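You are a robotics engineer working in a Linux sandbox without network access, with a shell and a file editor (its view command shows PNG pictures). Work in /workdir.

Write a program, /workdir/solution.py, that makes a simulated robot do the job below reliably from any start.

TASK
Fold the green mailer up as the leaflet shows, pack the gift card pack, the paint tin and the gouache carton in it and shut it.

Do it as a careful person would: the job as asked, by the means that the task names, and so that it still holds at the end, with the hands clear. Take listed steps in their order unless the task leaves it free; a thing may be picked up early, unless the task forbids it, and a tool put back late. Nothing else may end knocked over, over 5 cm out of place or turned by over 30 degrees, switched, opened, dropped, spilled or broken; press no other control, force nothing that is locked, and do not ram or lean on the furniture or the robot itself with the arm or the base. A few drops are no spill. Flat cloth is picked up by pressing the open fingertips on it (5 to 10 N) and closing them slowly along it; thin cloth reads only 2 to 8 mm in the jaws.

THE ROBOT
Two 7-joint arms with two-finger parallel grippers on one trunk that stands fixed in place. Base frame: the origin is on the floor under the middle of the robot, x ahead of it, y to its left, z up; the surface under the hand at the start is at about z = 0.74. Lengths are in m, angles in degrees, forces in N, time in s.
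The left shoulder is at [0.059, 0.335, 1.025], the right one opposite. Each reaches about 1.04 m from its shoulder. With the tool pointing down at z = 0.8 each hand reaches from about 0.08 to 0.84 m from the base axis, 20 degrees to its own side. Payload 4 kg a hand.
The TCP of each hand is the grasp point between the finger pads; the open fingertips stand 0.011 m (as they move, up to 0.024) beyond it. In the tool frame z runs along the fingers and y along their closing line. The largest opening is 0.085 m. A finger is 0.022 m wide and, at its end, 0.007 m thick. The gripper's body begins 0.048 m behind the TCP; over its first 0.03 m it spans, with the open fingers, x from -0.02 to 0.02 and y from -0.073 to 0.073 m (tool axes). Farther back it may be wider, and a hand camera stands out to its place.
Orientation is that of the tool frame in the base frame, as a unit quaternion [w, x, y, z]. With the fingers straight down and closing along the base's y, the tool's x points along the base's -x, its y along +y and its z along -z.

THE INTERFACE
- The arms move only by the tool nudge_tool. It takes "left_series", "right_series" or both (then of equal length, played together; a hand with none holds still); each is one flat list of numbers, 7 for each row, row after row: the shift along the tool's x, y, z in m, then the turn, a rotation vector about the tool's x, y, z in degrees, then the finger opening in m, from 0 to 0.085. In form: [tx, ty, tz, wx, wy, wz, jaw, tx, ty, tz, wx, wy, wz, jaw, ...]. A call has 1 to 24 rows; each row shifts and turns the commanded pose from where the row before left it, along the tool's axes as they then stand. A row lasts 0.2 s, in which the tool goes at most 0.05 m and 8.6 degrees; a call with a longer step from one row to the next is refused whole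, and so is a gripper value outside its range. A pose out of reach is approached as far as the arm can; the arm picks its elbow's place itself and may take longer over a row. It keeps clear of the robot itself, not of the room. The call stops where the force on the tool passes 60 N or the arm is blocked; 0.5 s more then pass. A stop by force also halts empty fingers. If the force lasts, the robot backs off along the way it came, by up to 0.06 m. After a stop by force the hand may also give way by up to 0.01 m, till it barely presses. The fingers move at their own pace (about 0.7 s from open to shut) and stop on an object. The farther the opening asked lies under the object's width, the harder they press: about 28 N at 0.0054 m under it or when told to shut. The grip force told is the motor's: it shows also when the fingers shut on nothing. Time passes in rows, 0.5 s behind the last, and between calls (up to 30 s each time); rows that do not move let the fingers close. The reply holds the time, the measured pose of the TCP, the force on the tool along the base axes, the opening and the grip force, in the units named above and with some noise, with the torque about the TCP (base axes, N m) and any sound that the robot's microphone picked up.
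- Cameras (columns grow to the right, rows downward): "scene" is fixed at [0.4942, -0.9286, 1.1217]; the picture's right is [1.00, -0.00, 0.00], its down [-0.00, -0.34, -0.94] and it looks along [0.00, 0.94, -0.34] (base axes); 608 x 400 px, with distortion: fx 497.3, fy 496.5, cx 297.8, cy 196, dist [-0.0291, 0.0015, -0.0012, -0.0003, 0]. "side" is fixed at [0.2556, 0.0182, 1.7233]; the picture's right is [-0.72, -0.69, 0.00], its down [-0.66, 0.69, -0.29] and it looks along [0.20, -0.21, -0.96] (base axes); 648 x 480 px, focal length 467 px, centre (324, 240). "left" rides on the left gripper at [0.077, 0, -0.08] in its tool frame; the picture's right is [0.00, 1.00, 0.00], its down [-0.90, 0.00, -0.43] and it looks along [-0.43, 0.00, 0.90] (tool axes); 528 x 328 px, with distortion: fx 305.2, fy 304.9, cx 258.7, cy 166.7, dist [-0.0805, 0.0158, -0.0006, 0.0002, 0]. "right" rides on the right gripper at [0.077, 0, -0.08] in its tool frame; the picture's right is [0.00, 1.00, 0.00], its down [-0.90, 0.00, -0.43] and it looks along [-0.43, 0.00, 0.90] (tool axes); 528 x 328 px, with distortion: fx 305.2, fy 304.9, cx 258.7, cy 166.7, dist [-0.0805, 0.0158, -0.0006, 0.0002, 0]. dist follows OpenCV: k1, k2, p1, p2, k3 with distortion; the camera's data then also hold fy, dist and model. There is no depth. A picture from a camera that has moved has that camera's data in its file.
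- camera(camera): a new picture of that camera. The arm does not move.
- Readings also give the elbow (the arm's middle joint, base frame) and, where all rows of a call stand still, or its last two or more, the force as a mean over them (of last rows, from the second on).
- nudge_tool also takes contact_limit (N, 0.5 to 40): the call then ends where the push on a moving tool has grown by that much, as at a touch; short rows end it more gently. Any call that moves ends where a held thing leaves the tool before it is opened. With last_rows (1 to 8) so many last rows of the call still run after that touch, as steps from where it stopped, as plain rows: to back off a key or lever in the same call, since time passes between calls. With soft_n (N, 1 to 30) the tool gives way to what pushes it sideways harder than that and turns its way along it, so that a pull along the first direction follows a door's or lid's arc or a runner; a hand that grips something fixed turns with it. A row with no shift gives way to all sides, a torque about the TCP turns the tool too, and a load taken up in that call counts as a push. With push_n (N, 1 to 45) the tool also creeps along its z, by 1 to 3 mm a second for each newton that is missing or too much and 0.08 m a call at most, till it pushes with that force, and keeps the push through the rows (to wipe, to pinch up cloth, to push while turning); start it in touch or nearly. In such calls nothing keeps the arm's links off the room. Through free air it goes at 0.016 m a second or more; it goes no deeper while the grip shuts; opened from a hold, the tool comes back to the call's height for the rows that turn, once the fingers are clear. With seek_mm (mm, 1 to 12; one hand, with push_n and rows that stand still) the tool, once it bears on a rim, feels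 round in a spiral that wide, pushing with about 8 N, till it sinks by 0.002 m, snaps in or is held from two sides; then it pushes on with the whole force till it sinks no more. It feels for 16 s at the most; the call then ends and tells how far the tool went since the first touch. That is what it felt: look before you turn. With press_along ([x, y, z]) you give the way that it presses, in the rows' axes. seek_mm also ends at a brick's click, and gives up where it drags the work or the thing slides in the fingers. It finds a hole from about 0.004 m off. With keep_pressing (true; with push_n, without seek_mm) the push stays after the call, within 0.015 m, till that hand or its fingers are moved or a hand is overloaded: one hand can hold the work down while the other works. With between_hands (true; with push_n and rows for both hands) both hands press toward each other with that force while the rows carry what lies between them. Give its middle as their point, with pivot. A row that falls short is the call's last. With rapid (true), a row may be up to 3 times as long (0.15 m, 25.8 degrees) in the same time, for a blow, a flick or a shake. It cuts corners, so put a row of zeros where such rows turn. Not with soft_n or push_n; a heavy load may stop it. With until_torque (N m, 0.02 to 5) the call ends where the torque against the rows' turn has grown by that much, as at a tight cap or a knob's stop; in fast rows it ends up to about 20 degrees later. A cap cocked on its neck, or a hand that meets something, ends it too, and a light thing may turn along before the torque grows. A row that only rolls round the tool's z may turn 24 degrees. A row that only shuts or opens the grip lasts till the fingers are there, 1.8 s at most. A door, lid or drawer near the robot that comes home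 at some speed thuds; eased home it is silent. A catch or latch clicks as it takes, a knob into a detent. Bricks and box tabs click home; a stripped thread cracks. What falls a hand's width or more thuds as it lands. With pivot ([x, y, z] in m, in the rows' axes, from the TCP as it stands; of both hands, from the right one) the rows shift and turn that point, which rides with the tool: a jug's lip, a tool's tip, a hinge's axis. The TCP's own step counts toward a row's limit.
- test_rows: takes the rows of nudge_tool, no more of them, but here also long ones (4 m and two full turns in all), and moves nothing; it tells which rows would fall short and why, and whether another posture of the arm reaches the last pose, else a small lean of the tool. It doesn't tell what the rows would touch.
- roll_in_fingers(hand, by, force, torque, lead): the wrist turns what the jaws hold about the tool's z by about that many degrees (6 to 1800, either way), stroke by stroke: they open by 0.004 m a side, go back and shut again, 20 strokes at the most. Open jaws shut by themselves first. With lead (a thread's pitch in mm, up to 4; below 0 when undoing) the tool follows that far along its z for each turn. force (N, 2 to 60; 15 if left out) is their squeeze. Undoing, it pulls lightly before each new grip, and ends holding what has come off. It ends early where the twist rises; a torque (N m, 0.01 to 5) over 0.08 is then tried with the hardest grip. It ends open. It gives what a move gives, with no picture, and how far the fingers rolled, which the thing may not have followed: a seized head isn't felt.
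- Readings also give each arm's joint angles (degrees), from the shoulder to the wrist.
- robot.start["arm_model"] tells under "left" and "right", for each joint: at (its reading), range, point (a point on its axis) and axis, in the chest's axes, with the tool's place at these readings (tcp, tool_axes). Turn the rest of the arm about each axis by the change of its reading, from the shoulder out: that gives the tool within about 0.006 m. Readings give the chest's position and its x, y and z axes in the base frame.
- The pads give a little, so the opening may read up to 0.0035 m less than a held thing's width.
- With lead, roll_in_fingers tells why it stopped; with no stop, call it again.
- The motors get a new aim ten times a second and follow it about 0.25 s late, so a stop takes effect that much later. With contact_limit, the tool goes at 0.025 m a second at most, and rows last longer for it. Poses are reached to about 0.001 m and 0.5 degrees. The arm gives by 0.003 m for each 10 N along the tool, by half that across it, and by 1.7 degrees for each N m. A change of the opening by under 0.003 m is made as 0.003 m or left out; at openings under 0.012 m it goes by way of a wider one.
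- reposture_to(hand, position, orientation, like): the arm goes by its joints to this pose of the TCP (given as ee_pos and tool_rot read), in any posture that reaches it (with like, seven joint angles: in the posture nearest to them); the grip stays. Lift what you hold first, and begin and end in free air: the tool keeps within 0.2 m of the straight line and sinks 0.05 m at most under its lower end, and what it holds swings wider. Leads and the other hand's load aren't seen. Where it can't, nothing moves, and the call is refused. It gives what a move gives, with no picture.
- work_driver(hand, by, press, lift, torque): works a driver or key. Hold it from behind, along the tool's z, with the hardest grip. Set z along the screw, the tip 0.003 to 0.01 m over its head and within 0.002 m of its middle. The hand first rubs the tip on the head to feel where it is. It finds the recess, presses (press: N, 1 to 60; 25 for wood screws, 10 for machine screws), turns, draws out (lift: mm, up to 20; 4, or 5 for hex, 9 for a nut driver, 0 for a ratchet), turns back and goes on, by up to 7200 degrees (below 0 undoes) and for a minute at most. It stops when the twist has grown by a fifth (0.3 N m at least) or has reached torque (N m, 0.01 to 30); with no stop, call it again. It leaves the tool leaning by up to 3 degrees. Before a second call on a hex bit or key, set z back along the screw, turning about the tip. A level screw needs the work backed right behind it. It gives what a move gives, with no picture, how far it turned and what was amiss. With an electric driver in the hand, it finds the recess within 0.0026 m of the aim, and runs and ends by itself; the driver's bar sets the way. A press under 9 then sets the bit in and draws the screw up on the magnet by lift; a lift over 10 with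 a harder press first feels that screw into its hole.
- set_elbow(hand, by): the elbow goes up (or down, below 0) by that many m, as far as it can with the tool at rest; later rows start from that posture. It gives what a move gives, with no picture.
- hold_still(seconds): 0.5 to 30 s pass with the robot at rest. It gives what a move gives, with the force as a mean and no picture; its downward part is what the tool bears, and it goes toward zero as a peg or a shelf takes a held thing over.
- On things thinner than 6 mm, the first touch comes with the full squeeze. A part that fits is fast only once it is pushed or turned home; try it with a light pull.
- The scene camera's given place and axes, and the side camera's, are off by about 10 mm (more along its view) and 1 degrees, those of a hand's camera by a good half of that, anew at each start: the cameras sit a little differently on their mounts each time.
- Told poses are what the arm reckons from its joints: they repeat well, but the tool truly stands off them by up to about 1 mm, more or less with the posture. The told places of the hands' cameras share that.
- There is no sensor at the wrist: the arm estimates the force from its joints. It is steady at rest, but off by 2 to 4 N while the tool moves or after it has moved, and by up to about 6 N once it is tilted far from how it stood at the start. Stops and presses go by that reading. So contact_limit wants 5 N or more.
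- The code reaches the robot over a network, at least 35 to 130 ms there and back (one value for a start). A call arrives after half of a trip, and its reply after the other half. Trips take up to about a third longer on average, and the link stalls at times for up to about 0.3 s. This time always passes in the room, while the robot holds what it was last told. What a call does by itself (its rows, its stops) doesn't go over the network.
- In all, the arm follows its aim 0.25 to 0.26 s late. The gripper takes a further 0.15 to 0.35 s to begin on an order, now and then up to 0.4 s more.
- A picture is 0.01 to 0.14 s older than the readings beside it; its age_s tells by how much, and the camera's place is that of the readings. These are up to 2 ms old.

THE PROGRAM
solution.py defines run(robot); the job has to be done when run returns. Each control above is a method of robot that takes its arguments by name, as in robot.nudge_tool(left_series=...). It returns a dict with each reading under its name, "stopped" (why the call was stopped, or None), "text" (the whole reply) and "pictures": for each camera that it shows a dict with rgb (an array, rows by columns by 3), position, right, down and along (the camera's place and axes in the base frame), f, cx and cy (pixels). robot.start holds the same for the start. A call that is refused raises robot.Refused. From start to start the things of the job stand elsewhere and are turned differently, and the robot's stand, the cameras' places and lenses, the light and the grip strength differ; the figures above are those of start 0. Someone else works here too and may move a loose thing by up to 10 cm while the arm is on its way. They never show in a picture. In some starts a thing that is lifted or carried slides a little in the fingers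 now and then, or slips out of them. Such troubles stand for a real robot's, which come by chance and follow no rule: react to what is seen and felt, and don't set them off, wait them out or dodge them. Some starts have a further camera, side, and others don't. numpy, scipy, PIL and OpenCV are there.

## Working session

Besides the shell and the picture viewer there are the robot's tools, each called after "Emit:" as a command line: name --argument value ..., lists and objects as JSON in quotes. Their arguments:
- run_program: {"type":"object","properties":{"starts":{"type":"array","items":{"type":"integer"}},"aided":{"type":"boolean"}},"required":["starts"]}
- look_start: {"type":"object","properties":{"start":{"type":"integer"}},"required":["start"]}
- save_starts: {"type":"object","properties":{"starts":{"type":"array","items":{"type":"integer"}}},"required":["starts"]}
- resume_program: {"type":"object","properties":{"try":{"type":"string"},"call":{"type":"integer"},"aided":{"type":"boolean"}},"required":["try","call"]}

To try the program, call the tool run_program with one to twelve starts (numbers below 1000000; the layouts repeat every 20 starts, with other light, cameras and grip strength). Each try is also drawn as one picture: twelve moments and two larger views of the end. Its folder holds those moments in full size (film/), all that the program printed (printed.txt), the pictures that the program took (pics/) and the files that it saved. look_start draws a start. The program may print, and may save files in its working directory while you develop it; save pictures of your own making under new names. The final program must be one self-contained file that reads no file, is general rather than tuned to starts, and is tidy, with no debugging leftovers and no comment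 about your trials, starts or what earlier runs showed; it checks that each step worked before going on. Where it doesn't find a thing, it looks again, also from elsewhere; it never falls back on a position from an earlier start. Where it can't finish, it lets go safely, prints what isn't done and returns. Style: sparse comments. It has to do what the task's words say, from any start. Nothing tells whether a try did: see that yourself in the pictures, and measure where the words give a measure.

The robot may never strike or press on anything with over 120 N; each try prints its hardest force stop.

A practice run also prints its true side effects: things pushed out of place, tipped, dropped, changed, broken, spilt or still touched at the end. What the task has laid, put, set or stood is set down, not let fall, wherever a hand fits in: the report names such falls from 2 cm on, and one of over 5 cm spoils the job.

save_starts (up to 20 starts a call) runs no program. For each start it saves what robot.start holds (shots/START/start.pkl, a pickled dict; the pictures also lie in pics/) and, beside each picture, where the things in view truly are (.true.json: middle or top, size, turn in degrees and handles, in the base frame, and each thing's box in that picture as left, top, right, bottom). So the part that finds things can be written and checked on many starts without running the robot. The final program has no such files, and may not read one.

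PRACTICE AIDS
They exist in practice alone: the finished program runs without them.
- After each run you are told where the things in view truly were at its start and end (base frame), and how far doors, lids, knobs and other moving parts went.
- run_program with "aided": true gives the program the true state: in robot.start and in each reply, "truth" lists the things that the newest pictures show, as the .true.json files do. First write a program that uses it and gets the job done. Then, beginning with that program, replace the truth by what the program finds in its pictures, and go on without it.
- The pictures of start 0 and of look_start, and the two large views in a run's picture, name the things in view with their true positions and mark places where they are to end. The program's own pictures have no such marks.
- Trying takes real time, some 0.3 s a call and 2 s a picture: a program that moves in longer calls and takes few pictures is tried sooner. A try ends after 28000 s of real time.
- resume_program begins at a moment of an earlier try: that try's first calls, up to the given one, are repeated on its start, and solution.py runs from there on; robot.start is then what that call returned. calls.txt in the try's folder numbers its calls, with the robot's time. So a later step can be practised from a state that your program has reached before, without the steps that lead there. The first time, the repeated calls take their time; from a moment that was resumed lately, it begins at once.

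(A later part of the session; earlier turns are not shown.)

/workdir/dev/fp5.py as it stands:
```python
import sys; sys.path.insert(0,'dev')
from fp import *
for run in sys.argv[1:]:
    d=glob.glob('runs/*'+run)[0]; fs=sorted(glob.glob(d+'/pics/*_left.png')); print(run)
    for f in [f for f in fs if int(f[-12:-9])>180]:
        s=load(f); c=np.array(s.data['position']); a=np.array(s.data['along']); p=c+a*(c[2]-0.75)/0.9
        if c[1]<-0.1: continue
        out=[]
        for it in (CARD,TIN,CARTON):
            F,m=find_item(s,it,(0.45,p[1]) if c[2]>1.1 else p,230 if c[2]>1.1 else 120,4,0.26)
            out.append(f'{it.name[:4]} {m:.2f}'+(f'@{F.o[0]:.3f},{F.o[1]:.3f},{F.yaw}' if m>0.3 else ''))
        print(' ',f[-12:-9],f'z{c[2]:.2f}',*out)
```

```bash
cd /workdir && cmp solution.py solution_094.py && echo same; python3 dev/ends.py '094*' ; ls v/ends.png; cat dev/ends.py; for d in runs/094_*; do echo "$d: $(cat $d/printed.txt | tr '\n' '|')"; done
```

```text
same
094_start145 RR.CC..CC..CC.CC.CC......CC.CC.....CC.CC.....CC.CC.....CC..CC[27]C[134]C.CC.C...C.C.C....C.C.....C...C.C.C....C.C.....C...C.C.C....C.C.....C..C.C..C[21]CC...CC
094_start146 E.ERR.CC..CC..CC.CC.CC.....CC..CC[27]C[138]C.CC.C...C.C.C....C.C.....C...C.C.C....C.C.....C...C.C.C....C.C.....C..C.C..C[20]CC...CC
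094_start150 RR.CC..CC..CC.CC.CC.....CC..CC[27]C[146]C.CC.C...C.C.C....C.C.....C...C.C.C....C.C.....C...C.C.C....C.C.....C..C.C..C[20]CC...CC
094_start151 RR.CC..CC..CC.CC.CC.....CC.CC.....CC..CC[27]C[140]C.CC.C...C.C.C....C.C.....C...C.C.C....C.C.....C...C.C.C....C.C.....C..C.C..C[20]CC...CC
094_start152 RR.CC..CC..CC.CC.CC.....CC..CC[27]C[135]C.CC.C...C.C.C....C.C.....C...C.C..C..C.C....C.C.....C...C.C.C....C.C.....C..C.C..C[20]CC...CC
094_start153 RR.CC..CC..CC.CC.CC......CC.CC.....CC..CC[27]C[137]C.CC.C...C.C.C....C.C.....C...C.C.C....C.C.....C...C.C.C....C.C.....C..C.C..C[21]CC...CC
094_start154 RR.CC..CC..CC.CC.CC......CC.CC.....CC..CC[27]C[138]C.CC.C...C.C.C....C.C.....C...C.C.C....C.C......C...C.C.C....C.C.....C..C.C..C[20]CC...CC
094_start155 RR.CC..CC..CC.CC.CC......CC.CC.....CC..CC[27]C[138]C.CC.C...C.C.C....C.C.....C...C.C.C....C.C.....C...C.C.C....C.C.....C..C.C..C[20]CC...CC
094_start156 RR.CC..CC..CC.CC.CC.....CC.CC.....CC..CC[27]C[144]C.CC.C...C.C.C....C.C.....C...C.C.C....C.C.....C...C.C.C....C.C.....C..C.C..C[20]CC...CC
094_start157 RR.CC..CC..CC.CC.CC.....CC.CC.....CC..CC[27]C[129]C.CC.C...C.C.C....C.C.....C...C.C.C....C.C.....C...C.C.C....C.C.....C..C.C..C[20]CC...CC
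094_start158 RR.CC..CC..CC.CC.CC.....CC..CC[27]C[136]C.CC.C...C.C.C....C.C.....C...C.C.C....C.C.....C...C.C.C....C.C.....C..C.C..C[21]CC...CC
094_start159 RR.CC..CC..CC.CC.CC.....CC..CC[27]C[128]C.CC.C...C.C.C....C.C..........C...C.C.C....C.C.....C...C.C.C....C.C.....C..C.C..C[20]CC...CC
v/ends.png
import glob,sys,cv2,numpy as np
ims=[]
for d in sorted(x for p in sys.argv[1:] for x in glob.glob('runs/'+p)):
    c=[l.split() for l in open(d+'/calls.txt')]
    s=''.join({'nudge_tool':'.','camera':'C','reposture_to':'R','set_elbow':'E'}[x[3]] for x in c)
    import re
    s=re.sub(r'\.{15,}',lambda m:f'[{len(m.group())}]',s)
    print(d[5:],s)
    im=cv2.imread(sorted(glob.glob(d+'/pics/*_right.png'))[-1])[60:328,120:430].copy()
    cv2.putText(im,d[-3:],(4,20),0,0.7,(0,0,255),2); ims.append(im)
while len(ims)%5: ims.append(ims[0]*0)
cv2.imwrite('v/ends.png',np.vstack([np.hstack(ims[i:i+5]) for i in range(0,len(ims),5)]))
runs/094_start145: The mailer is folded, packed and shut.|
runs/094_start146: The mailer is folded, packed and shut.|
runs/094_start150: The mailer is folded, packed and shut.|
runs/094_start151: The mailer is folded, packed and shut.|
runs/094_start152: The mailer is folded, packed and shut.|
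runs/094_start153: The mailer is folded, packed and shut.|
runs/094_start154: The mailer is folded, packed and shut.|
runs/094_start155: The mailer is folded, packed and shut.|
runs/094_start156: The mailer is folded, packed and shut.|
runs/094_start157: The mailer is folded, packed and shut.|
runs/094_start158: The mailer is folded, packed and shut.|
runs/094_start159: The mailer is folded, packed and shut.|
```

View /workdir/v/ends.png

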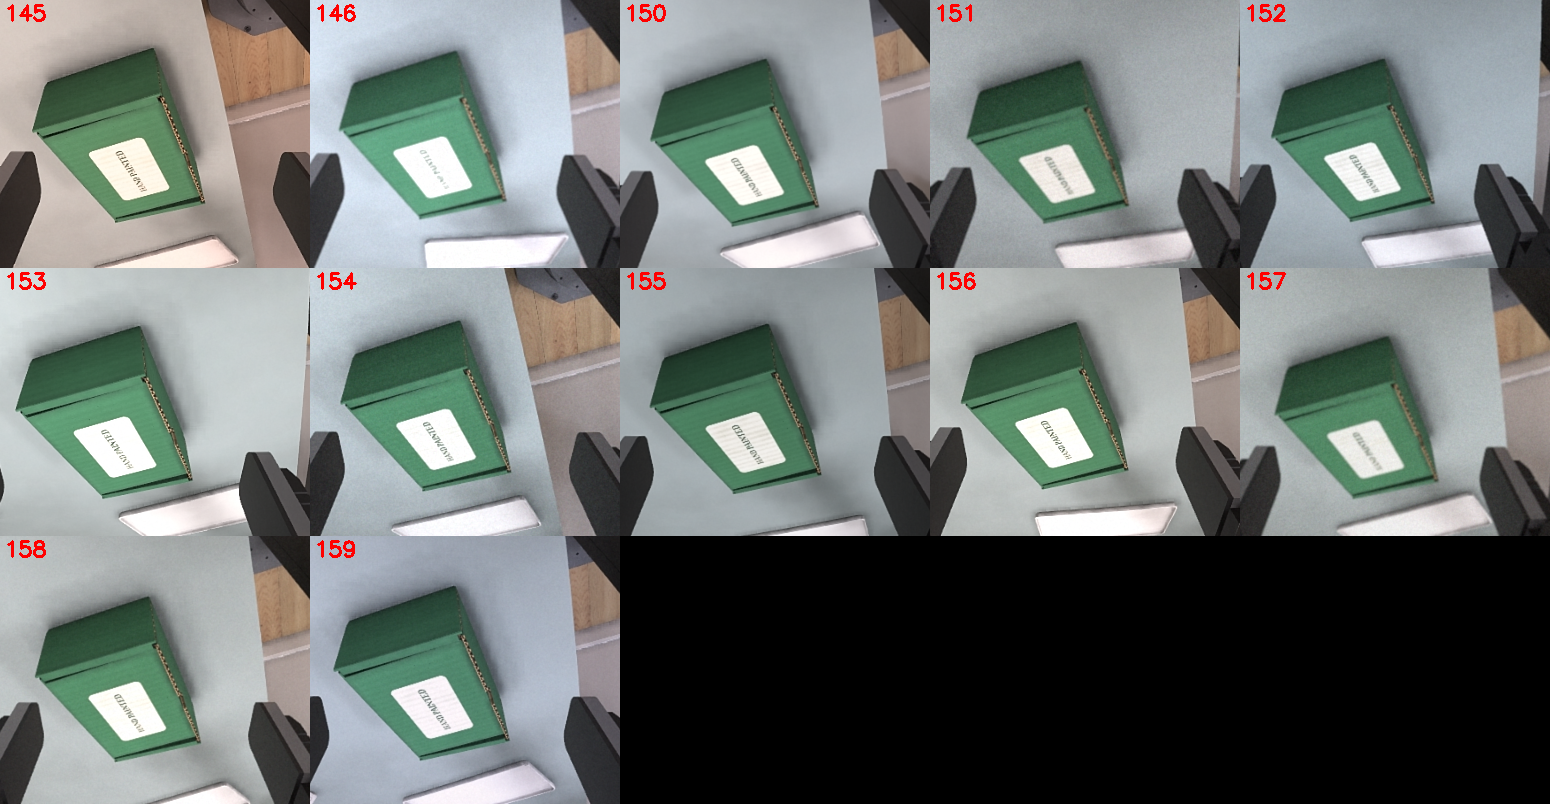

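```bash
cd /workdir && python3 dev/fp5.py 094_start152 2>&1 | tail -20; python3 dev/fp5.py 094_start159 2>&1 | tail; python3 dev/fp5.py 094_start154 2>&1 | tail;  sed -i 's/0\.344/0.329/' dev/home.py; python3 dev/home.py '094*' | tail -15; head -3 runs/094_start152/calls.txt
```

```text
094_start152
  234 z1.01 gift 0.05 pain 0.00 goua 0.19
  242 z1.13 gift 0.79@0.409,0.161,-100 pain 0.81@0.324,0.173,-96 goua 0.94@0.488,0.148,-96
  244 z0.94 gift 0.86@0.408,0.163,-102 pain 0.94@0.324,0.175,-96 goua 0.80@0.483,0.149,-100
  246 z0.87 gift 0.78@0.408,0.163,-104 pain 0.64@0.340,0.171,-96 goua 0.66@0.481,0.147,-104
  264 z1.13 gift 0.10 pain 0.82@0.324,0.174,-96 goua 0.93@0.488,0.147,-96
  266 z0.94 gift 0.07 pain 0.73@0.318,0.175,-98 goua 0.73@0.473,0.151,-104
  269 z0.94 gift 0.07 pain 0.93@0.315,0.180,-96 goua 0.60@0.474,0.153,-92
  272 z0.94 gift 0.06 pain 0.94@0.319,0.175,-96 goua 0.70@0.472,0.151,-104
  275 z0.87 gift 0.03 pain 0.92@0.319,0.173,-96 goua 0.04
  293 z1.13 gift 0.08 pain 0.20 goua 0.93@0.488,0.148,-96
  295 z0.95 gift 0.01 pain 0.01 goua 0.94@0.490,0.150,-98
  297 z0.88 gift 0.00 pain 0.54@0.495,0.223,-178 goua 0.92@0.490,0.148,-98
  227 z1.01 gift 0.00 pain 0.00 goua 0.12
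  235 z1.13 gift 0.91@0.491,0.192,-78 pain 0.92@0.405,0.168,-72 goua 0.67@0.573,0.211,-76
  237 z0.94 gift 0.91@0.488,0.191,-78 pain 0.85@0.401,0.167,-72 goua 0.58@0.574,0.212,-74
  239 z0.87 gift 0.90@0.487,0.192,-78 pain 0.72@0.400,0.167,-64 goua 0.62@0.577,0.209,-74
  263 z1.13 gift 0.10 pain 0.92@0.405,0.167,-72 goua 0.66@0.574,0.212,-74
  265 z0.94 gift 0.07 pain 0.84@0.402,0.170,-72 goua 0.60@0.558,0.216,-88
  267 z0.87 gift 0.08 pain 0.77@0.400,0.170,-72 goua 0.06
  285 z1.13 gift 0.00 pain 0.19 goua 0.64@0.573,0.211,-78
  287 z0.95 gift 0.01 pain 0.02 goua 0.82@0.570,0.209,-74
  289 z0.88 gift 0.01 pain 0.00 goua 0.77@0.567,0.214,-74
  248 z1.01 gift 0.56@0.304,-0.081,-182 pain 0.00 goua 0.12
  256 z1.13 gift 0.89@0.505,0.194,-86 pain 0.83@0.416,0.183,-82 goua 0.79@0.586,0.201,-84
  258 z0.94 gift 0.89@0.505,0.193,-86 pain 0.94@0.418,0.183,-82 goua 0.74@0.585,0.199,-84
  260 z0.87 gift 0.91@0.506,0.193,-86 pain 0.87@0.420,0.181,-80 goua 0.66@0.584,0.196,-90
  278 z1.13 gift 0.54@0.307,0.159,-182 pain 0.84@0.416,0.183,-82 goua 0.79@0.585,0.200,-84
  280 z0.94 gift 0.56@0.311,0.161,-182 pain 0.94@0.415,0.182,-82 goua 0.70@0.572,0.197,-84
  282 z0.87 gift 0.68@0.318,0.139,-152 pain 0.94@0.416,0.181,-82 goua 0.05
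  302 z1.13 gift 0.52@0.307,0.158,-182 pain 0.43@0.296,0.089,-92 goua 0.75@0.586,0.200,-84
  304 z0.95 gift 0.01 pain 0.00 goua 0.91@0.588,0.200,-82
  306 z0.88 gift 0.01 pain 0.00 goua 0.92@0.588,0.199,-82
145 0.81/2/0 0.81/1/0 0.81/1/0 0.75/2/0 0.81/3/0 0.74/2/0 0.81/3/0 0.70/2/0 0.80/1/0 0.80/1/0
146 0.81/4/0 0.81/3/0 0.81/3/0 0.73/3/0 0.81/1/0 0.74/1/0 0.81/1/0 0.71/1/0 0.81/2/0 0.82/3/0
150 0.81/4/0 0.81/3/0 0.81/3/0 0.74/3/0 0.83/1/0 0.76/2/0 0.82/1/0 0.71/2/0 0.82/3/0 0.82/3/0
151 0.81/2/0 0.83/2/0 0.82/2/0 0.75/2/0 0.83/1/0 0.77/1/1 0.82/1/1 0.72/1/0 0.82/3/0 0.81/3/0
152 0.82/4/0 0.83/4/0 0.83/4/0 0.76/4/0 0.83/2/1 0.76/2/1 0.83/2/1 0.70/2/1 0.83/4/0 0.83/4/0
153 0.87/2/0 0.88/2/0 0.87/2/0 0.82/2/0 0.88/2/0 0.82/2/0 0.88/2/0 0.76/2/0 0.87/2/0 0.87/2/0
154 0.83/1/0 0.83/2/0 0.83/2/0 0.76/2/0 0.82/1/0 0.76/1/0 0.82/1/0 0.71/2/0 0.82/1/0 0.81/1/0
155 0.83/2/0 0.84/2/0 0.83/2/0 0.77/2/0 0.84/1/0 0.77/1/0 0.84/1/0 0.72/1/0 0.82/3/0 0.83/3/0
156 0.82/3/0 0.81/3/0 0.81/3/0 0.75/3/0 0.81/2/0 0.75/2/0 0.82/2/0 0.70/2/0 0.82/4/0 0.82/4/0
157 0.83/2/0 0.81/2/0 0.82/2/0 0.75/2/0 0.84/2/0 0.77/2/0 0.82/2/0 0.73/2/0 0.82/3/0 0.82/3/0
158 0.81/1/0 0.82/1/0 0.83/1/0 0.76/1/0 0.83/1/0 0.76/1/0 0.83/1/0 0.72/1/0 0.81/3/0 0.81/3/0
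159 0.85/3/0 0.86/3/0 0.85/2/0 0.79/2/0 0.83/2/0 0.76/2/0 0.83/2/0 0.72/3/0 0.84/3/0 0.84/3/0
1 1.5 s reposture_to
2 3.6 s reposture_to
3 5.6 s nudge_tool
```

```bash
cd /workdir && sed -n 1,640p solution.py
```

```text
"""Folds the green mailer, packs the three goods in it and shuts it.

Places on the mailer are (u, v, z) in mm from the middle of its base: u to the right, v toward the lid.
"""
from collections import namedtuple

import cv2
import numpy as np
from scipy.ndimage import map_coordinates
from scipy.spatial.transform import Rotation

X, Y, Z = np.eye(3)
TABLE = 0.740
HANDS = ('left', 'right')
Pose = namedtuple('Pose', 'p R jaw')


class Trouble(Exception):
    pass


class Unseen(Trouble):
    pass


# ---------------------------------------------------------------- geometry

def sind(a):
    return np.sin(np.radians(a))


def cosd(a):
    return np.cos(np.radians(a))


def wrap(a, lo=-180):
    return (a - lo) % 360 + lo


def unit(v):
    return np.asarray(v, float) / np.linalg.norm(v)


def fromvec(v):
    return Rotation.from_rotvec(np.radians(v)).as_matrix()


def tovec(R):
    return np.degrees(Rotation.from_matrix(R).as_rotvec())


def rot(axis, angle):
    return fromvec(unit(axis) * angle)


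def down(az):
    """Tool axes with the fingers straight down and the tool's x at this azimuth."""
    return np.array([[cosd(az), sind(az), 0], [sind(az), -cosd(az), 0], [0, 0, -1.]])


def azimuth_and_lean(R):
    n = np.cross(R[:, 2], Z)
    s = np.linalg.norm(n)
    lean = n / max(s, 1e-9) * np.degrees(np.arctan2(s, -R[2, 2]))
    x = fromvec(-lean) @ R[:, 0]
    return np.degrees(np.arctan2(x[1], x[0])), lean


def tip_reach(opening):
    """How far the fingertips stand beyond the TCP (m)."""
    return np.sqrt(0.0575 ** 2 - (opening / 2 - 0.0057) ** 2) - 0.033


def moved(pose, mm):
    return pose._replace(p=pose.p + np.asarray(mm, float) / 1000)


def drawn(pose, mm):
    return moved(pose, -pose.R[:, 2] * mm)


def jawed(pose, mm):
    return pose._replace(jaw=mm / 1000)


class Frame:
    """A place `floor` mm above the table. With side = -1 it is mirrored, so one motion serves both halves."""

    def __init__(self, x, y, yaw, side=1, floor=0):
        self.o, self.yaw, self.side, self.floor = np.array([x, y, TABLE + floor / 1000]), yaw, side, floor
        self.R = rot(Z, yaw) * [side, 1, 1]

    def mirrored(self, side):
        return Frame(*self.o[:2], self.yaw, side)

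    def point(self, p):
        return self.o + np.asarray(p, float) @ self.R.T / 1000

    def local(self, p):
        return (p - self.o) @ self.R * 1000

    def tool(self, p, az, lean=0, toward=0, jaw=0, at=(0, 0, 0)):
        """The pose with the fingertips (or the tool's point `at` from them) on p, the hand leaning toward an azimuth."""
        R = self.R @ rot((-sind(toward), cosd(toward), 0), lean) @ down(az)
        p = self.point(p) - R @ (Z * tip_reach(jaw / 1000) + np.array(at) / 1000)
        return Pose(p, R * [1, self.side, 1], jaw / 1000)

    def along(self, p, back, x, jaw):
        """The pose with the fingertips on p and the hand in the direction `back` from them."""
        z, x = -self.R @ back, self.R @ x
        return Pose(self.point(p) - z * tip_reach(jaw / 1000), np.array([x, np.cross(z, x), z]).T, jaw / 1000)

    def turn(self, pose, p, axis, angle):
        Q, c = self.R @ rot(axis, angle) @ self.R.T, self.point(p)
        return Pose(c + Q @ (pose.p - c), Q @ pose.R, pose.jaw)

    def carry(self, pose, other):
        Q = other.R @ self.R.T
        return Pose(other.o + Q @ (pose.p - self.o), Q @ pose.R, pose.jaw)

    def way_to(self, other):
        turn = wrap(other.yaw - self.yaw)
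        n = 2 + int(max(abs(turn) / 6, np.linalg.norm(other.o - self.o) / 0.025))
        return [Frame(*(self.o + (other.o - self.o) * t)[:2], self.yaw + turn * t) for t in np.linspace(0, 1, n)]

    def near(self, other, mm, degrees):
        return np.linalg.norm(other.o - self.o) < mm / 1000 and abs(wrap(other.yaw - self.yaw)) < degrees


def upright(x, y, z, az):
    return Pose(np.array([x, y, z]), down(az), 0.085)


# ---------------------------------------------------------------- the mailer's shape

THICK = 2.7
HINGE = THICK / 2
LID_HINGE = np.array([0, 54, 63 + HINGE])
LID_LENGTH = 104.5


def arc(u, v, r, a0, a1):
    return [(u + r * cosd(a), v + r * sind(a)) for a in np.linspace(a0, a1, 5)]


WING = [(0, 2), (15.5, 6.6), (28, 14.8), (41.7, 29.4), (54, 46.8), (54, 79.4), (0, 98.6)]
FLAP = [(72.5, 0), *arc(50.5, 35.5, 22, 0, 90)]


def blank_outline():
    side = [(219.5, 48.7), (158, 51.4), (151.3, 51.5), (151.3, 55.5), (85, 55.5),
            (85, 56.5), (135, 56.5), (135, 98), (112, 113), (85, 115), (85, 117)]
    half = [*arc(0, -117, 11, 90, 0), *[(u, -v) for u, v in side[::-1]], *side, (77, 117),
            *[(77 + u, 117 + v) for u, v in WING], (77, 221.5), *[(u, 221.5 + v) for u, v in FLAP]]
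    return np.array([(u, v, THICK) for u, v in half] + [(-u, v, THICK) for u, v in half[:0:-1]])


def lid_way(angle):
    """From the lid's hinge toward its far edge; 0 is upright, 90 shut."""
    return np.array([0, -sind(angle), cosd(angle)])


def lid_panels(hinge, lid, flap, wings):
    out, face = lid_way(lid), lid_way(lid + 90)
    top = [hinge + u * X + s * out for u, s in ((77, 0), (77, LID_LENGTH), (-77, LID_LENGTH), (-77, 0))]
    tuck = [hinge + LID_LENGTH * out + side * u * X + s * lid_way(lid + flap) for side in (1, -1) for u, s in FLAP[::side]]
    return [top, tuck, *[[hinge + side * (77 + d * cosd(wing)) * X + s * out + d * sind(wing) * face for d, s in WING]
                         for side, wing in zip((1, -1), wings)]]


def box_panels(lid=-29, flap=48, right=98, left=98):
    base = np.array([(89.3, 55.3, 0), (-89.3, 55.3, 0), (-89.3, -55.3, 0), (89.3, -55.3, 0)])
    walls = [[a, b, b + 65.3 * Z, a + 65.3 * Z] for a, b in zip(base, np.roll(base, 1, 0))]
    return [np.array(panel) for panel in (base, *walls, *lid_panels(LID_HINGE, lid, flap, (right, left)))]


def half_made(back):
    """The mailer with its sides still flat and its back wall at an angle."""
    foot = np.array([0, 54, HINGE])
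    hinge = foot + 63 * lid_way(back - 90)
    flat = [(219, 52, 0), (-219, 52, 0), (-219, -52, 0), (219, -52, 0)]
    wall = [foot + 85 * X, foot - 85 * X, hinge - 85 * X, hinge + 85 * X]
    return [np.array(panel) for panel in (flat, wall, *lid_panels(hinge, max(back - 120, -90), 0, (0, 0)))]


BLANK = [blank_outline()]
OPEN_BOX = box_panels()
SHUT_BOX = box_panels(90, 90)


# ---------------------------------------------------------------- seeing

GREEN = 0.3


class Shot:
    """A hand camera's picture. `mount` corrects that camera's place (mm) and axes (degrees)."""

    def __init__(self, picture, mount):
        self.data, self.mount = picture, mount
        self.rgb = np.asarray(picture['rgb'], np.float32)
        r, g, b = np.moveaxis(cv2.GaussianBlur(self.rgb, (0, 0), 0.7), 2, 0)
        self.excess = g - (r + b) / 2
        self.green = np.log((g + 6) ** 2 / ((r + 6) * (b + 6))) * (g > r)

    def pixel(self, P, mount=None):
        c, m = self.data, self.mount if mount is None else mount
        R = np.array([c['right'], c['down'], c['along']], float)
        d = (P - np.array(c['position']) - m[:3] @ R / 1000) @ (fromvec(m[3:]) @ R).T
        depth = np.maximum(d[..., 2], 1e-3)
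        x, y = d[..., 0] / depth, d[..., 1] / depth
        r2 = np.minimum(x * x + y * y, 2)
        k1, k2, p1, p2, k3 = c.get('dist', [0] * 5)
        k = 1 + r2 * (k1 + r2 * (k2 + r2 * k3))
        return np.stack([c['f'] * (x * k + 2 * p1 * x * y + p2 * (r2 + 2 * x * x)) + c['cx'],
                         c.get('fy', c['f']) * (y * k + 2 * p2 * x * y + p1 * (r2 + 2 * y * y)) + c['cy']], -1)

    def inside(self, q, margin=1):
        return ((q >= margin) & (q < np.array(self.green.shape[::-1]) - margin)).all(-1)

    def plan(self, xs, ys, z=TABLE):
        """The picture as a map of the level z, rows along x and columns along y, and where it is valid."""
        q = self.pixel(np.stack(np.broadcast_arrays(xs[:, None], ys, z), -1)).astype(np.float32)
        return cv2.remap(self.rgb, q[..., 0], q[..., 1], cv2.INTER_LINEAR), self.inside(q)


def sample(image, q):
    return map_coordinates(image, [q[..., 1], q[..., 0]], order=1, mode='nearest')


def border(panel):
    """For each edge of the panel, points along it and its direction."""
    return [(np.linspace(a, b, 2 + int(np.linalg.norm(b - a) / 6))[:-1], unit(b - a))
            for a, b in zip(panel, np.roll(panel, -1, 0))]


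def silhouette(shot, B, model):
    cover = np.zeros(shot.green.shape, np.float32)
    for panel in model:
        q = shot.pixel(B.point(np.vstack([run for run, _ in border(panel)])))
        cv2.fillPoly(cover, [np.int32(np.clip(q, -3000, 3000) * 8)], 1, shift=3)
    return cover


def best_angle(shots, B, model_at):
    """The angle for which model_at(angle) agrees best with the green in the pictures."""
    return max(range(0, 130, 5),
               key=lambda a: sum((silhouette(s, B, model_at(a)) * ((s.green > GREEN) - 0.5)).sum() for s in shots))


def outline(shot, B, model):
    """Model points that lie on its outline in this picture, their pixels and the outward normals there."""
    cover = silhouette(shot, B, model)
    pts, ways = map(np.array, zip(*[(p, way) for panel in model for run, way in border(panel) for p in run[1:]]))
    q = shot.pixel(B.point(pts))
    t = shot.pixel(B.point(pts + ways)) - q
    n = t[:, ::-1] * [1, -1] / (np.linalg.norm(t, axis=1)[:, None] + 1e-9)
    ahead, behind = [sum(sample(cover, q + n * d) > 0.2 for d in ds) for ds in ((2.2, 4), (-2.2, -4))]
    ok = shot.inside(q, 5) & (np.abs(ahead - behind) == 2)
    return pts[ok], q[ok], (n * np.sign(behind - ahead)[:, None])[ok]


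def edges(shot, B, model, reach):
    """Where the green ends within `reach` pixels of the outline, and the number of places looked at."""
    pts, q, n = outline(shot, B, model)
    t, k = np.arange(-reach - 3, reach + 3.1, 0.5), np.arange(len(q))
    line = q[:, None] + n[:, None] * t[:, None]
    g = sample(shot.green, line)
    before, after = g[:, :-12], g[:, 12:]
    fall = (g[:, 4:-8] - g[:, 8:-4]) * (before > np.maximum(after + 0.25, GREEN)) * (after < GREEN)
    i = np.argmax(fall * (1 - 0.3 * np.abs(t[6:-6]) / reach), 1)
    window = sample(shot.excess, line)[k[:, None], i[:, None] + np.arange(13)]
    high, low = window[:, :2].mean(1, keepdims=True), window[:, -2:].mean(1, keepdims=True)
    q = q + n * (t[i] - 0.25 + np.clip((window - low) / np.maximum(high - low, 1), 0, 1).sum(1) / 2)[:, None]
    ok = (fall[k, i] > 0.08) & shot.inside(q, 4)
    return pts[ok], q[ok], n[ok], len(k)


def fit(shots, B, model, mounts=()):
    """Refines B, and the camera mounts given, till the outline lies on the edges seen; also the share that does."""
    prior = np.r_[0.01, 0.01, 0.01, 1, np.tile([0.025] * 3 + [1.6] * 3, len(mounts))]

    def shifted(x):
        return Frame(B.o[0] + x[0] / 1000, B.o[1] + x[1] / 1000, B.yaw + x[2])

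    def gaps(x):
        change = {id(m): x[4 + 6 * i:10 + 6 * i] for i, m in enumerate(mounts)}
        return x[3] + np.concatenate([
            ((s.pixel(shifted(x).point(pts), s.mount + change.get(id(s.mount), 0)) - q) * n).sum(1)
            for s, (pts, q, n, _) in zip(shots, seen)])

    for reach in (18, 12, 7, 4, 4):
        seen = [edges(s, B, model, reach) for s in shots]
        x = np.zeros(len(prior))
        r = gaps(x)
        if len(r) < 15:
            return B, 0
        J = np.array([(gaps(d * 0.01) - r) / 0.01 for d in np.eye(len(x))]).T
        for _ in range(8):
            w = 1 / (1 + ((r + J @ x) * 5 / reach) ** 2)
            x = -np.linalg.solve(J.T @ (J * w[:, None]) + np.diag(prior),
                                 J.T @ (w * r) + prior * np.r_[np.zeros(4), np.ravel(mounts)])
        r, B = gaps(x), shifted(x)
        for i, m in enumerate(mounts):
            m += x[4 + 6 * i:10 + 6 * i]
    return B, (np.abs(r) < 1.8).sum() / sum(looked for *_, looked in seen)


def search(shots, B, model, span, turn):
    """The frame within span (mm) and turn (degrees) of B at which the model lies most on green."""
    dots = []
    for panel in model:
        middle = panel.mean(0)
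        axes = np.linalg.svd(panel - middle)[2][:2]
        flat, k = np.float32((panel - middle) @ axes.T), np.arange(-300., 300, 20)
        dots += [middle + [a, b] @ axes for a in k for b in k if cv2.pointPolygonTest(flat, (a, b), False) > 0]
    k = np.linspace(-span, span, 27) / 1000
    shifts, yaws = np.stack(np.meshgrid(k, k, 0), -1).reshape(-1, 1, 3), B.yaw + np.arange(-turn, turn + 1, 4)
    score = np.zeros((len(yaws), len(shifts)))
    for s in shots:
        gain = cv2.GaussianBlur(np.float32(s.green > GREEN), (0, 0), 3) - 0.4
        for row, yaw in zip(score, yaws):
            q = s.pixel(Frame(*B.o[:2], yaw).point(dots) + shifts)
            ok = s.inside(q)
            q = (q * ok[..., None]).astype(int)
            row += (gain[q[..., 1], q[..., 0]] * ok).sum(1)
    i, j = np.unravel_index(score.argmax(), score.shape)
    return Frame(*(B.o + shifts[j, 0])[:2], wrap(yaws[i]))


def table_edge(shots):
    """x of the table's near edge: the farthest of the long lines that run across in front of the robot."""
    xs, ys, steps = np.arange(0.12, 0.42, 0.001), np.arange(-0.5, 0.4, 0.004), []
    for s in shots:
        im, ok = s.plan(xs, ys)
        im = np.log(cv2.blur(im, (5, 1)) + 10)
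        steps.append(np.where(ok[4:] & ok[:-4], np.linalg.norm(im[4:] - im[:-4], axis=2), np.nan))
    line = np.array([np.nanmedian(row) if np.isfinite(row).sum() > 100 else 0 for row in np.hstack(steps)])
    strong = np.flatnonzero(line > 0.12)
    if not len(strong):
        return None
    near = slice(max(strong[-1] - 8, 0), strong[-1] + 3)
    return np.average(xs[2:-2][near], weights=line[near] ** 2)


def gap_to_blank(B, points):
    shape = np.float32(BLANK[0][:, :2])
    return np.array([-cv2.pointPolygonTest(shape, (u, v), True) for u, v, _ in B.local(points)])


def clutter(shots, B, edge):
    """Points of the table at which the views agree that something stands beside the blank."""
    xs, ys = np.arange(edge + 0.02, 0.9, 0.003), np.arange(-0.62, 0.3, 0.003)
    busy, seen = np.zeros((2, len(xs), len(ys)))
    for s in shots:
        im, ok = s.plan(xs, ys)
        grey = cv2.GaussianBlur(im.mean(2), (0, 0), 0.7)
        ok = cv2.erode(np.uint8(ok & (grey > 60)), np.ones((5, 5))) > 0
        contrast = cv2.morphologyEx(np.log(grey + 10), cv2.MORPH_GRADIENT, np.ones((3, 3)))
        busy += ok & (cv2.dilate(contrast, np.ones((3, 3))) > 0.09)
        seen += ok
    solid = cv2.erode(np.uint8((seen >= 2) & (busy > 0.7 * seen)), np.ones((4, 4)))
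    i, j = 3 * np.array(np.nonzero(solid[::3, ::3]))
    points = np.c_[xs[i], ys[j], np.full(len(i), TABLE)]
    return points[gap_to_blank(B, points) > 14]


# Sizes in mm. `seat` is where the underside belongs in the mailer, the length running from front to back.
# `patch` is the size of the part that has `colour` (brightness, red/green, green/blue as logarithms).
Item = namedtuple('Item', 'name length width tall seat patch colour')
CARD = Item('gift card pack', 85, 54, 16, (20, 2, THICK), (24, 54),
            lambda g, rg, gb: (gb > 0.14) & (rg > 0.42 * gb) & (g > -1.2))
TIN = Item('paint tin', 72, 50, 17, (29, 2, THICK + 16), (72, 50),
           lambda g, rg, gb: (g < -0.28) & (g > -1.5) & (gb < -0.04) & (rg < 0.1))
CARTON = Item('gouache carton', 92, 26, 19, (-32, 2, THICK), (92, 26),
              lambda g, rg, gb: (gb > 0.22) & (rg < 0.42 * gb) & (rg > -0.1))
CARD_FACE_DOWN = CARD._replace(patch=(85, 54), colour=None)
CELL = 1.5


def excess(image, inner, outer):
    return cv2.filter2D(np.float32(image), -1, inner / inner.sum() - outer / outer.sum())


def patch_match(mask, a, b, length, width):
    beyond = np.maximum(np.abs(a) - length / 2, np.abs(b) - width / 2)
    core, whole = [np.clip((m - beyond) / CELL + 0.5, 0, 1) for m in (0, 9)]
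    return excess(mask, core, whole - core)


def pale_match(image, a, b, length, width):
    """How much darker it gets beyond the weakest of a rectangle's four sides."""
    sides = [(s * p - size / 2, np.abs(q) < other / 2 - 5)
             for p, q, size, other in ((a, b, length, width), (b, a, width, length)) for s in (1, -1)]
    return 1.25 * np.min([excess(image, *[run & (np.abs(d - gap) < 2.5) for gap in (-4, 4)]) for d, run in sides], 0)


def find_item(shot, item, near, span, floor, edge):
    """The frame (u along its length) of the item lying at height `floor` behind the table's edge, and its match."""
    xs, ys = [c + np.arange(-span - 60, span + 60, CELL) / 1000 for c in near[:2]]
    im, ok = shot.plan(xs, ys, TABLE + (floor + 0.9 * item.tall) / 1000)
    plain = shot.rgb[(shot.green < GREEN / 2) & (shot.rgb.min(2) >= 0.7 * shot.rgb.max(2))]
    white = np.percentile(plain, 85, axis=0) + 1
    r, g, b = np.moveaxis(np.log(cv2.GaussianBlur(im, (0, 0), 0.8) / white + 0.03), 2, 0)
    ok &= xs[:, None] > edge + 0.02
    match, image = pale_match, r * ok
    if item.colour:
        overexposed = (im[..., 0] > 240) & (white[0] > 210)
        match, image = patch_match, np.uint8(item.colour(g, r - g + 0.1 * overexposed, g - b) & ok)
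        for contour in cv2.findContours(image, cv2.RETR_EXTERNAL, cv2.CHAIN_APPROX_SIMPLE)[0]:
            if cv2.contourArea(contour) * CELL ** 2 < 1.6 * np.prod(item.patch):
                cv2.fillPoly(image, [contour], 1)
    k, best = np.arange(-42, 43) * CELL, (0, *near[:2], -90)
    for yaw in range(-200, -20, 2):
        score = match(image, k[:, None] * cosd(yaw) + k * sind(yaw), k * cosd(yaw) - k[:, None] * sind(yaw), *item.patch)
        i, j = np.unravel_index(score.argmax(), score.shape)
        best = max(best, (score[i, j], xs[i], ys[j], yaw))
    return Frame(*best[1:], floor=floor), best[0]


# ---------------------------------------------------------------- moving

class Rig:
    """Moves the hands through absolute poses. Hands in `steady` are kept on their last aim meanwhile."""

    def __init__(self, robot):
        self.robot, self.last = robot, robot.start
        self.cmd = {h: self.pose(h) for h in HANDS}
        self.aim, self.rest, self.steady, self.clicks = dict(self.cmd), {}, set(), 0
        self.mounts = {h: np.zeros(6) for h in HANDS}

    def pose(self, hand):
        w, *xyz = self.last[hand + '_tool_rot']
        return Pose(np.array(self.last[hand + '_ee_pos'], float), Rotation.from_quat([*xyz, w]).as_matrix(),
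                    float(np.clip(self.last[hand + '_grip_width'], 0, 0.085)))

    def opening(self, hand):
        return self.last[hand + '_grip_width'] * 1000

    def force(self, hand):
        return np.array(self.last[hand + '_contact_force'], float)

    def look(self, *hands):
        return [Shot(self.robot.camera(camera=h)['pictures'][h], self.mounts[h]) for h in hands]

    def posture(self, hand, pose, joints):
        """Takes the arm to the pose in a posture like `joints`.

        A flipped shoulder first gets the elbow right above it, or that would swing out into the room.
        """
        *xyz, w = Rotation.from_matrix(pose.R).as_quat().tolist()
        for again in (False, True, True):
            if again or self.last[hand + '_joint angles'][1] < 0:
                self.raise_elbow(hand, 0.1)
                self.move(**{hand: pose})
                self.raise_elbow(hand, 0.1)
            self.last = self.robot.reposture_to(hand=hand, position=pose.p.tolist(), orientation=[w, *xyz], like=joints)
            self.cmd[hand] = self.aim[hand] = self.pose(hand)
            if not self.last['stopped'] and np.abs(np.subtract(self.last[hand + '_joint angles'], joints)).max() < 90:
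                return
        raise Trouble(f'the {hand} arm does not get into its posture')

    def raise_elbow(self, hand, by):
        self.last = self.robot.set_elbow(hand=hand, by=by)
        self.cmd[hand] = self.pose(hand)

    def keep_elbow_in(self):
        """Raises the left elbow once it has sunk outward, where it might meet the room."""
        if self.last['left_joint angles'][2] < -55:
            self.raise_elbow('left', 0.06)

    def turning(self, hand, a, b):
        """The size of the turn from a to b and its course; large ones go the way round that the wrist allows."""
        v = tovec(a.R.T @ b.R)
        if np.linalg.norm(v) < 50:
            return np.linalg.norm(v), lambda t: a.R @ fromvec(v * t)
        (az0, lean0), (az1, lean1) = azimuth_and_lean(a.R), azimuth_and_lean(b.R)
        wrist = self.last[hand + '_joint angles'][6]
        az0 = wrap(az0, 140 - wrist if hand == 'left' else wrist - 155)
        az1 = wrap(az1, 140 if hand == 'left' else -170)
        size = abs(az1 - az0) + np.linalg.norm(lean1 - lean0)
        return size, lambda t: fromvec(lean0 + (lean1 - lean0) * t) @ down(az0 + (az1 - az0) * t)

    def rows(self, ways, step, turn):
        rows, now = [], {h: self.cmd[h] for h in ways}
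        for i in range(max(map(len, ways.values()))):
            goal = {h: way[min(i, len(way) - 1)] for h, way in ways.items()}
            turns = {h: self.turning(h, now[h], goal[h]) for h in ways}
            n = max(np.ceil(max(np.linalg.norm(goal[h].p - now[h].p) * 1000 / step, turns[h][0] / turn, 1)) for h in ways)
            rows += [{h: Pose(now[h].p + (goal[h].p - now[h].p) * t, turns[h][1](t), goal[h].jaw) for h in ways}
                     for t in np.arange(1, n + 1) / n]
            now = goal
        return rows

    def series(self, hand, poses):
        """The poses as steps. The robot rounds these, so `cmd` follows the rounded ones."""
        numbers = []
        for b in poses:
            a = self.cmd[hand]
            shift, turn = np.round((b.p - a.p) @ a.R, 4), np.round(tovec(a.R.T @ b.R), 1)
            self.cmd[hand] = Pose(a.p + a.R @ shift, a.R @ fromvec(turn), b.jaw)
            numbers += [*shift.tolist(), *turn.tolist(), float(b.jaw)]
        return numbers

    def go(self, step=40, turn=8, touch=None, **ways):
        """Plays the ways given by hand, at `step` mm a row. Returns why it stopped short, or None."""
        ways = {**{h: [self.aim[h]] for h in self.steady}, **{h: w if isinstance(w, list) else [w] for h, w in ways.items()}}
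        self.aim.update({h: way[-1] for h, way in ways.items()})
        rows = self.rows(ways, step, turn)
        while rows:
            series = {h + '_series': self.series(h, [row[h] for row in rows[:24]]) for h in ways}
            self.last = self.robot.nudge_tool(**series, **({'contact_limit': touch} if touch else {}))
            self.clicks += self.last['text'].count('click')
            why = self.last['stopped'] or ('out of reach' if 'out of reach' in self.last['text'] else None)
            if why:
                i = np.argmin([sum(np.linalg.norm(row[h].p - self.pose(h).p) for h in ways) for row in rows[:24]])
                self.cmd.update({h: self.pose(h)._replace(jaw=rows[i][h].jaw) for h in ways})
                self.rest = {h: [row[h] for row in rows[i:]] for h in ways}
                return why
            rows = rows[24:]
        return None

    def move(self, step=40, turn=8, **ways):
        """As go, but all the way: a panel that slides out from between the fingers is no reason to stop."""
        for _ in range(5):
            why = self.go(step, turn, **ways)
            if not why:
                return
            if 'left the tool' not in why:
                break
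            ways = self.rest
        raise Trouble('a move fell short: ' + why)

    def wait(self, hand, seconds):
        self.move(**{hand: [self.aim[hand]] * max(1, int((seconds - 0.5) / 0.2))})


# ---------------------------------------------------------------- the job

HOME = (0.42, -0.21, -90)
ASIDE = (0.39, -0.275, -90)
TRAY, RIM = 4, 65


def hands(B):
    """The hand on the frame's +u side, and the other one."""
    return HANDS[::-B.side]


def touching(B, p, normal, az, lean, toward):
    """Shut fingertips laid against a panel whose middle plane goes through p."""
    R, n = B.tool(p, az, lean, toward).R, B.R @ normal
    return B.tool(p + normal * (HINGE + 10 * abs(R[:, 0] @ n) + 5 * abs(R[:, 1] @ n)), az, lean, toward)


def front_grip(B, wall=90, tilt=0):
    """The left hand's hold on the front wall, that wall at an angle and the base tilted up about its back crease."""
    pose = B.turn(B.tool((-62, -54, HINGE + 36), 0), (0, -54, HINGE), X, 90 - wall)
    return B.turn(pose, (0, 54, HINGE), X, -tilt)


def side_chain(outer, inner, s):
    """The point s mm along the inner side wall, and that wall's outward normal, at the two walls' angles."""
    way = [np.array([cosd(a), 0, sind(a)]) for a in (outer, (outer + inner) / 2, inner)]
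    return np.array([88, 0, HINGE]) + 63.3 * way[0] + 6.7 * way[1] + s * way[2], np.cross(Y, way[2])


def around(item, F, above=0, spare=-4):
    """The hand about an item that lies at F, or `above` that, open by `spare` more than its width."""
    return jawed(F.tool((0, 0, above + item.tall - 11), 0, jaw=item.width + max(spare, 0)), item.width + spare)


class Job:
    def __init__(self, robot):
        self.rig = Rig(robot)
        self.B = self.edge = self.clutter = self.load = None

    # -- finding things

    def survey(self):
        """Finds the blank, the table's edge and the goods, and calibrates the hand cameras on the blank."""
        g = self.rig
        g.posture('left', upright(0.45, 0.22, 1.08, 180), [-10, 26, -38, 84, 16, 76, 151])
        g.posture('right', upright(0.45, -0.26, 1.08, 180), [-34, 35, -77, 85, 34, 86, 138])
        views = [((0.42, 0.05, 180), (0.44, -0.26, 180)), ((0.42, 0.05, -90), (0.42, -0.33, -90)),
                 ((0.42, 0.20, 90), (0.42, -0.04, 90))]
        for z in (1.10, 1.13, 1.16):
            shots = []
            for view in views:
                g.move(**{h: [upright(x, y, z, az)] * 3 for h, (x, y, az) in zip(HANDS, view)})
                shots += g.look(*HANDS)
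            views.reverse()
            for mount in g.mounts.values():
                mount[:] = 0
            rough = search(shots[1::2], Frame(0.45, -0.15, 0), BLANK, 200, 180)
            self.B, share = fit(shots, rough, BLANK, list(g.mounts.values()))
            self.edge = table_edge(shots)
            if share > 0.75 and self.edge:
                self.clutter = clutter(shots, self.B, self.edge)
                return
        raise Trouble("the blank or the table's edge is not to be seen")

    def sight(self, model, eyes, least):
        """Where the mailer is seen, also when it has been moved; None if the pictures don't show it."""
        shots = self.rig.look(*eyes)
        B, share = fit(shots, self.B, model)
        if share < least:
            B, share = fit(shots, search(shots, self.B, model, 120, 48), model)
        return B if share >= least else None

    def unmoved(self, model, eyes, least, mm, degrees):
        B, share = fit(self.rig.look(*eyes), self.B, model)
        return share >= least and B.near(self.B, mm, degrees)

    def sight_blank(self):
        F = Frame(*self.B.o[:2], -90)
        for z in (150, 200, 260):
            self.rig.move(left=[F.tool((-115, 0, z), 125, jaw=85)] * 3, right=[F.tool((115, 0, z), 55, jaw=85)] * 3)
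            B = self.sight(BLANK, HANDS, 0.6)
            if B:
                return B
        raise Trouble('the blank is not to be seen')

    # -- front and back wall

    def slide_route(self, goal):
        """The way to slide the blank to the goal that keeps it farthest from the other things and the trunk."""
        B = self.B

        def cost(way):
            crowding = sum(np.sum(np.clip(25 - gap_to_blank(F, self.clutter), 0, None) ** 2) for F in way)
            overhang = sum(max(0, 190 - 1000 * F.point(BLANK[0])[:, 0].min()) ** 2 for F in way)
            return crowding + 10 * overhang + 30 * len(way)

        vias = [Frame(x, y, yaw) for x in (B.o[0], goal.o[0] + 0.05) for y in (B.o[1], goal.o[1] - 0.02)
                for yaw in (B.yaw, goal.yaw)]
        return min([B.way_to(goal)] + [B.way_to(via) + via.way_to(goal) for via in vias], key=cost)

    def slide_to_edge(self):
        """Slides the blank under two fingertips till its front wall overhangs the table."""
```

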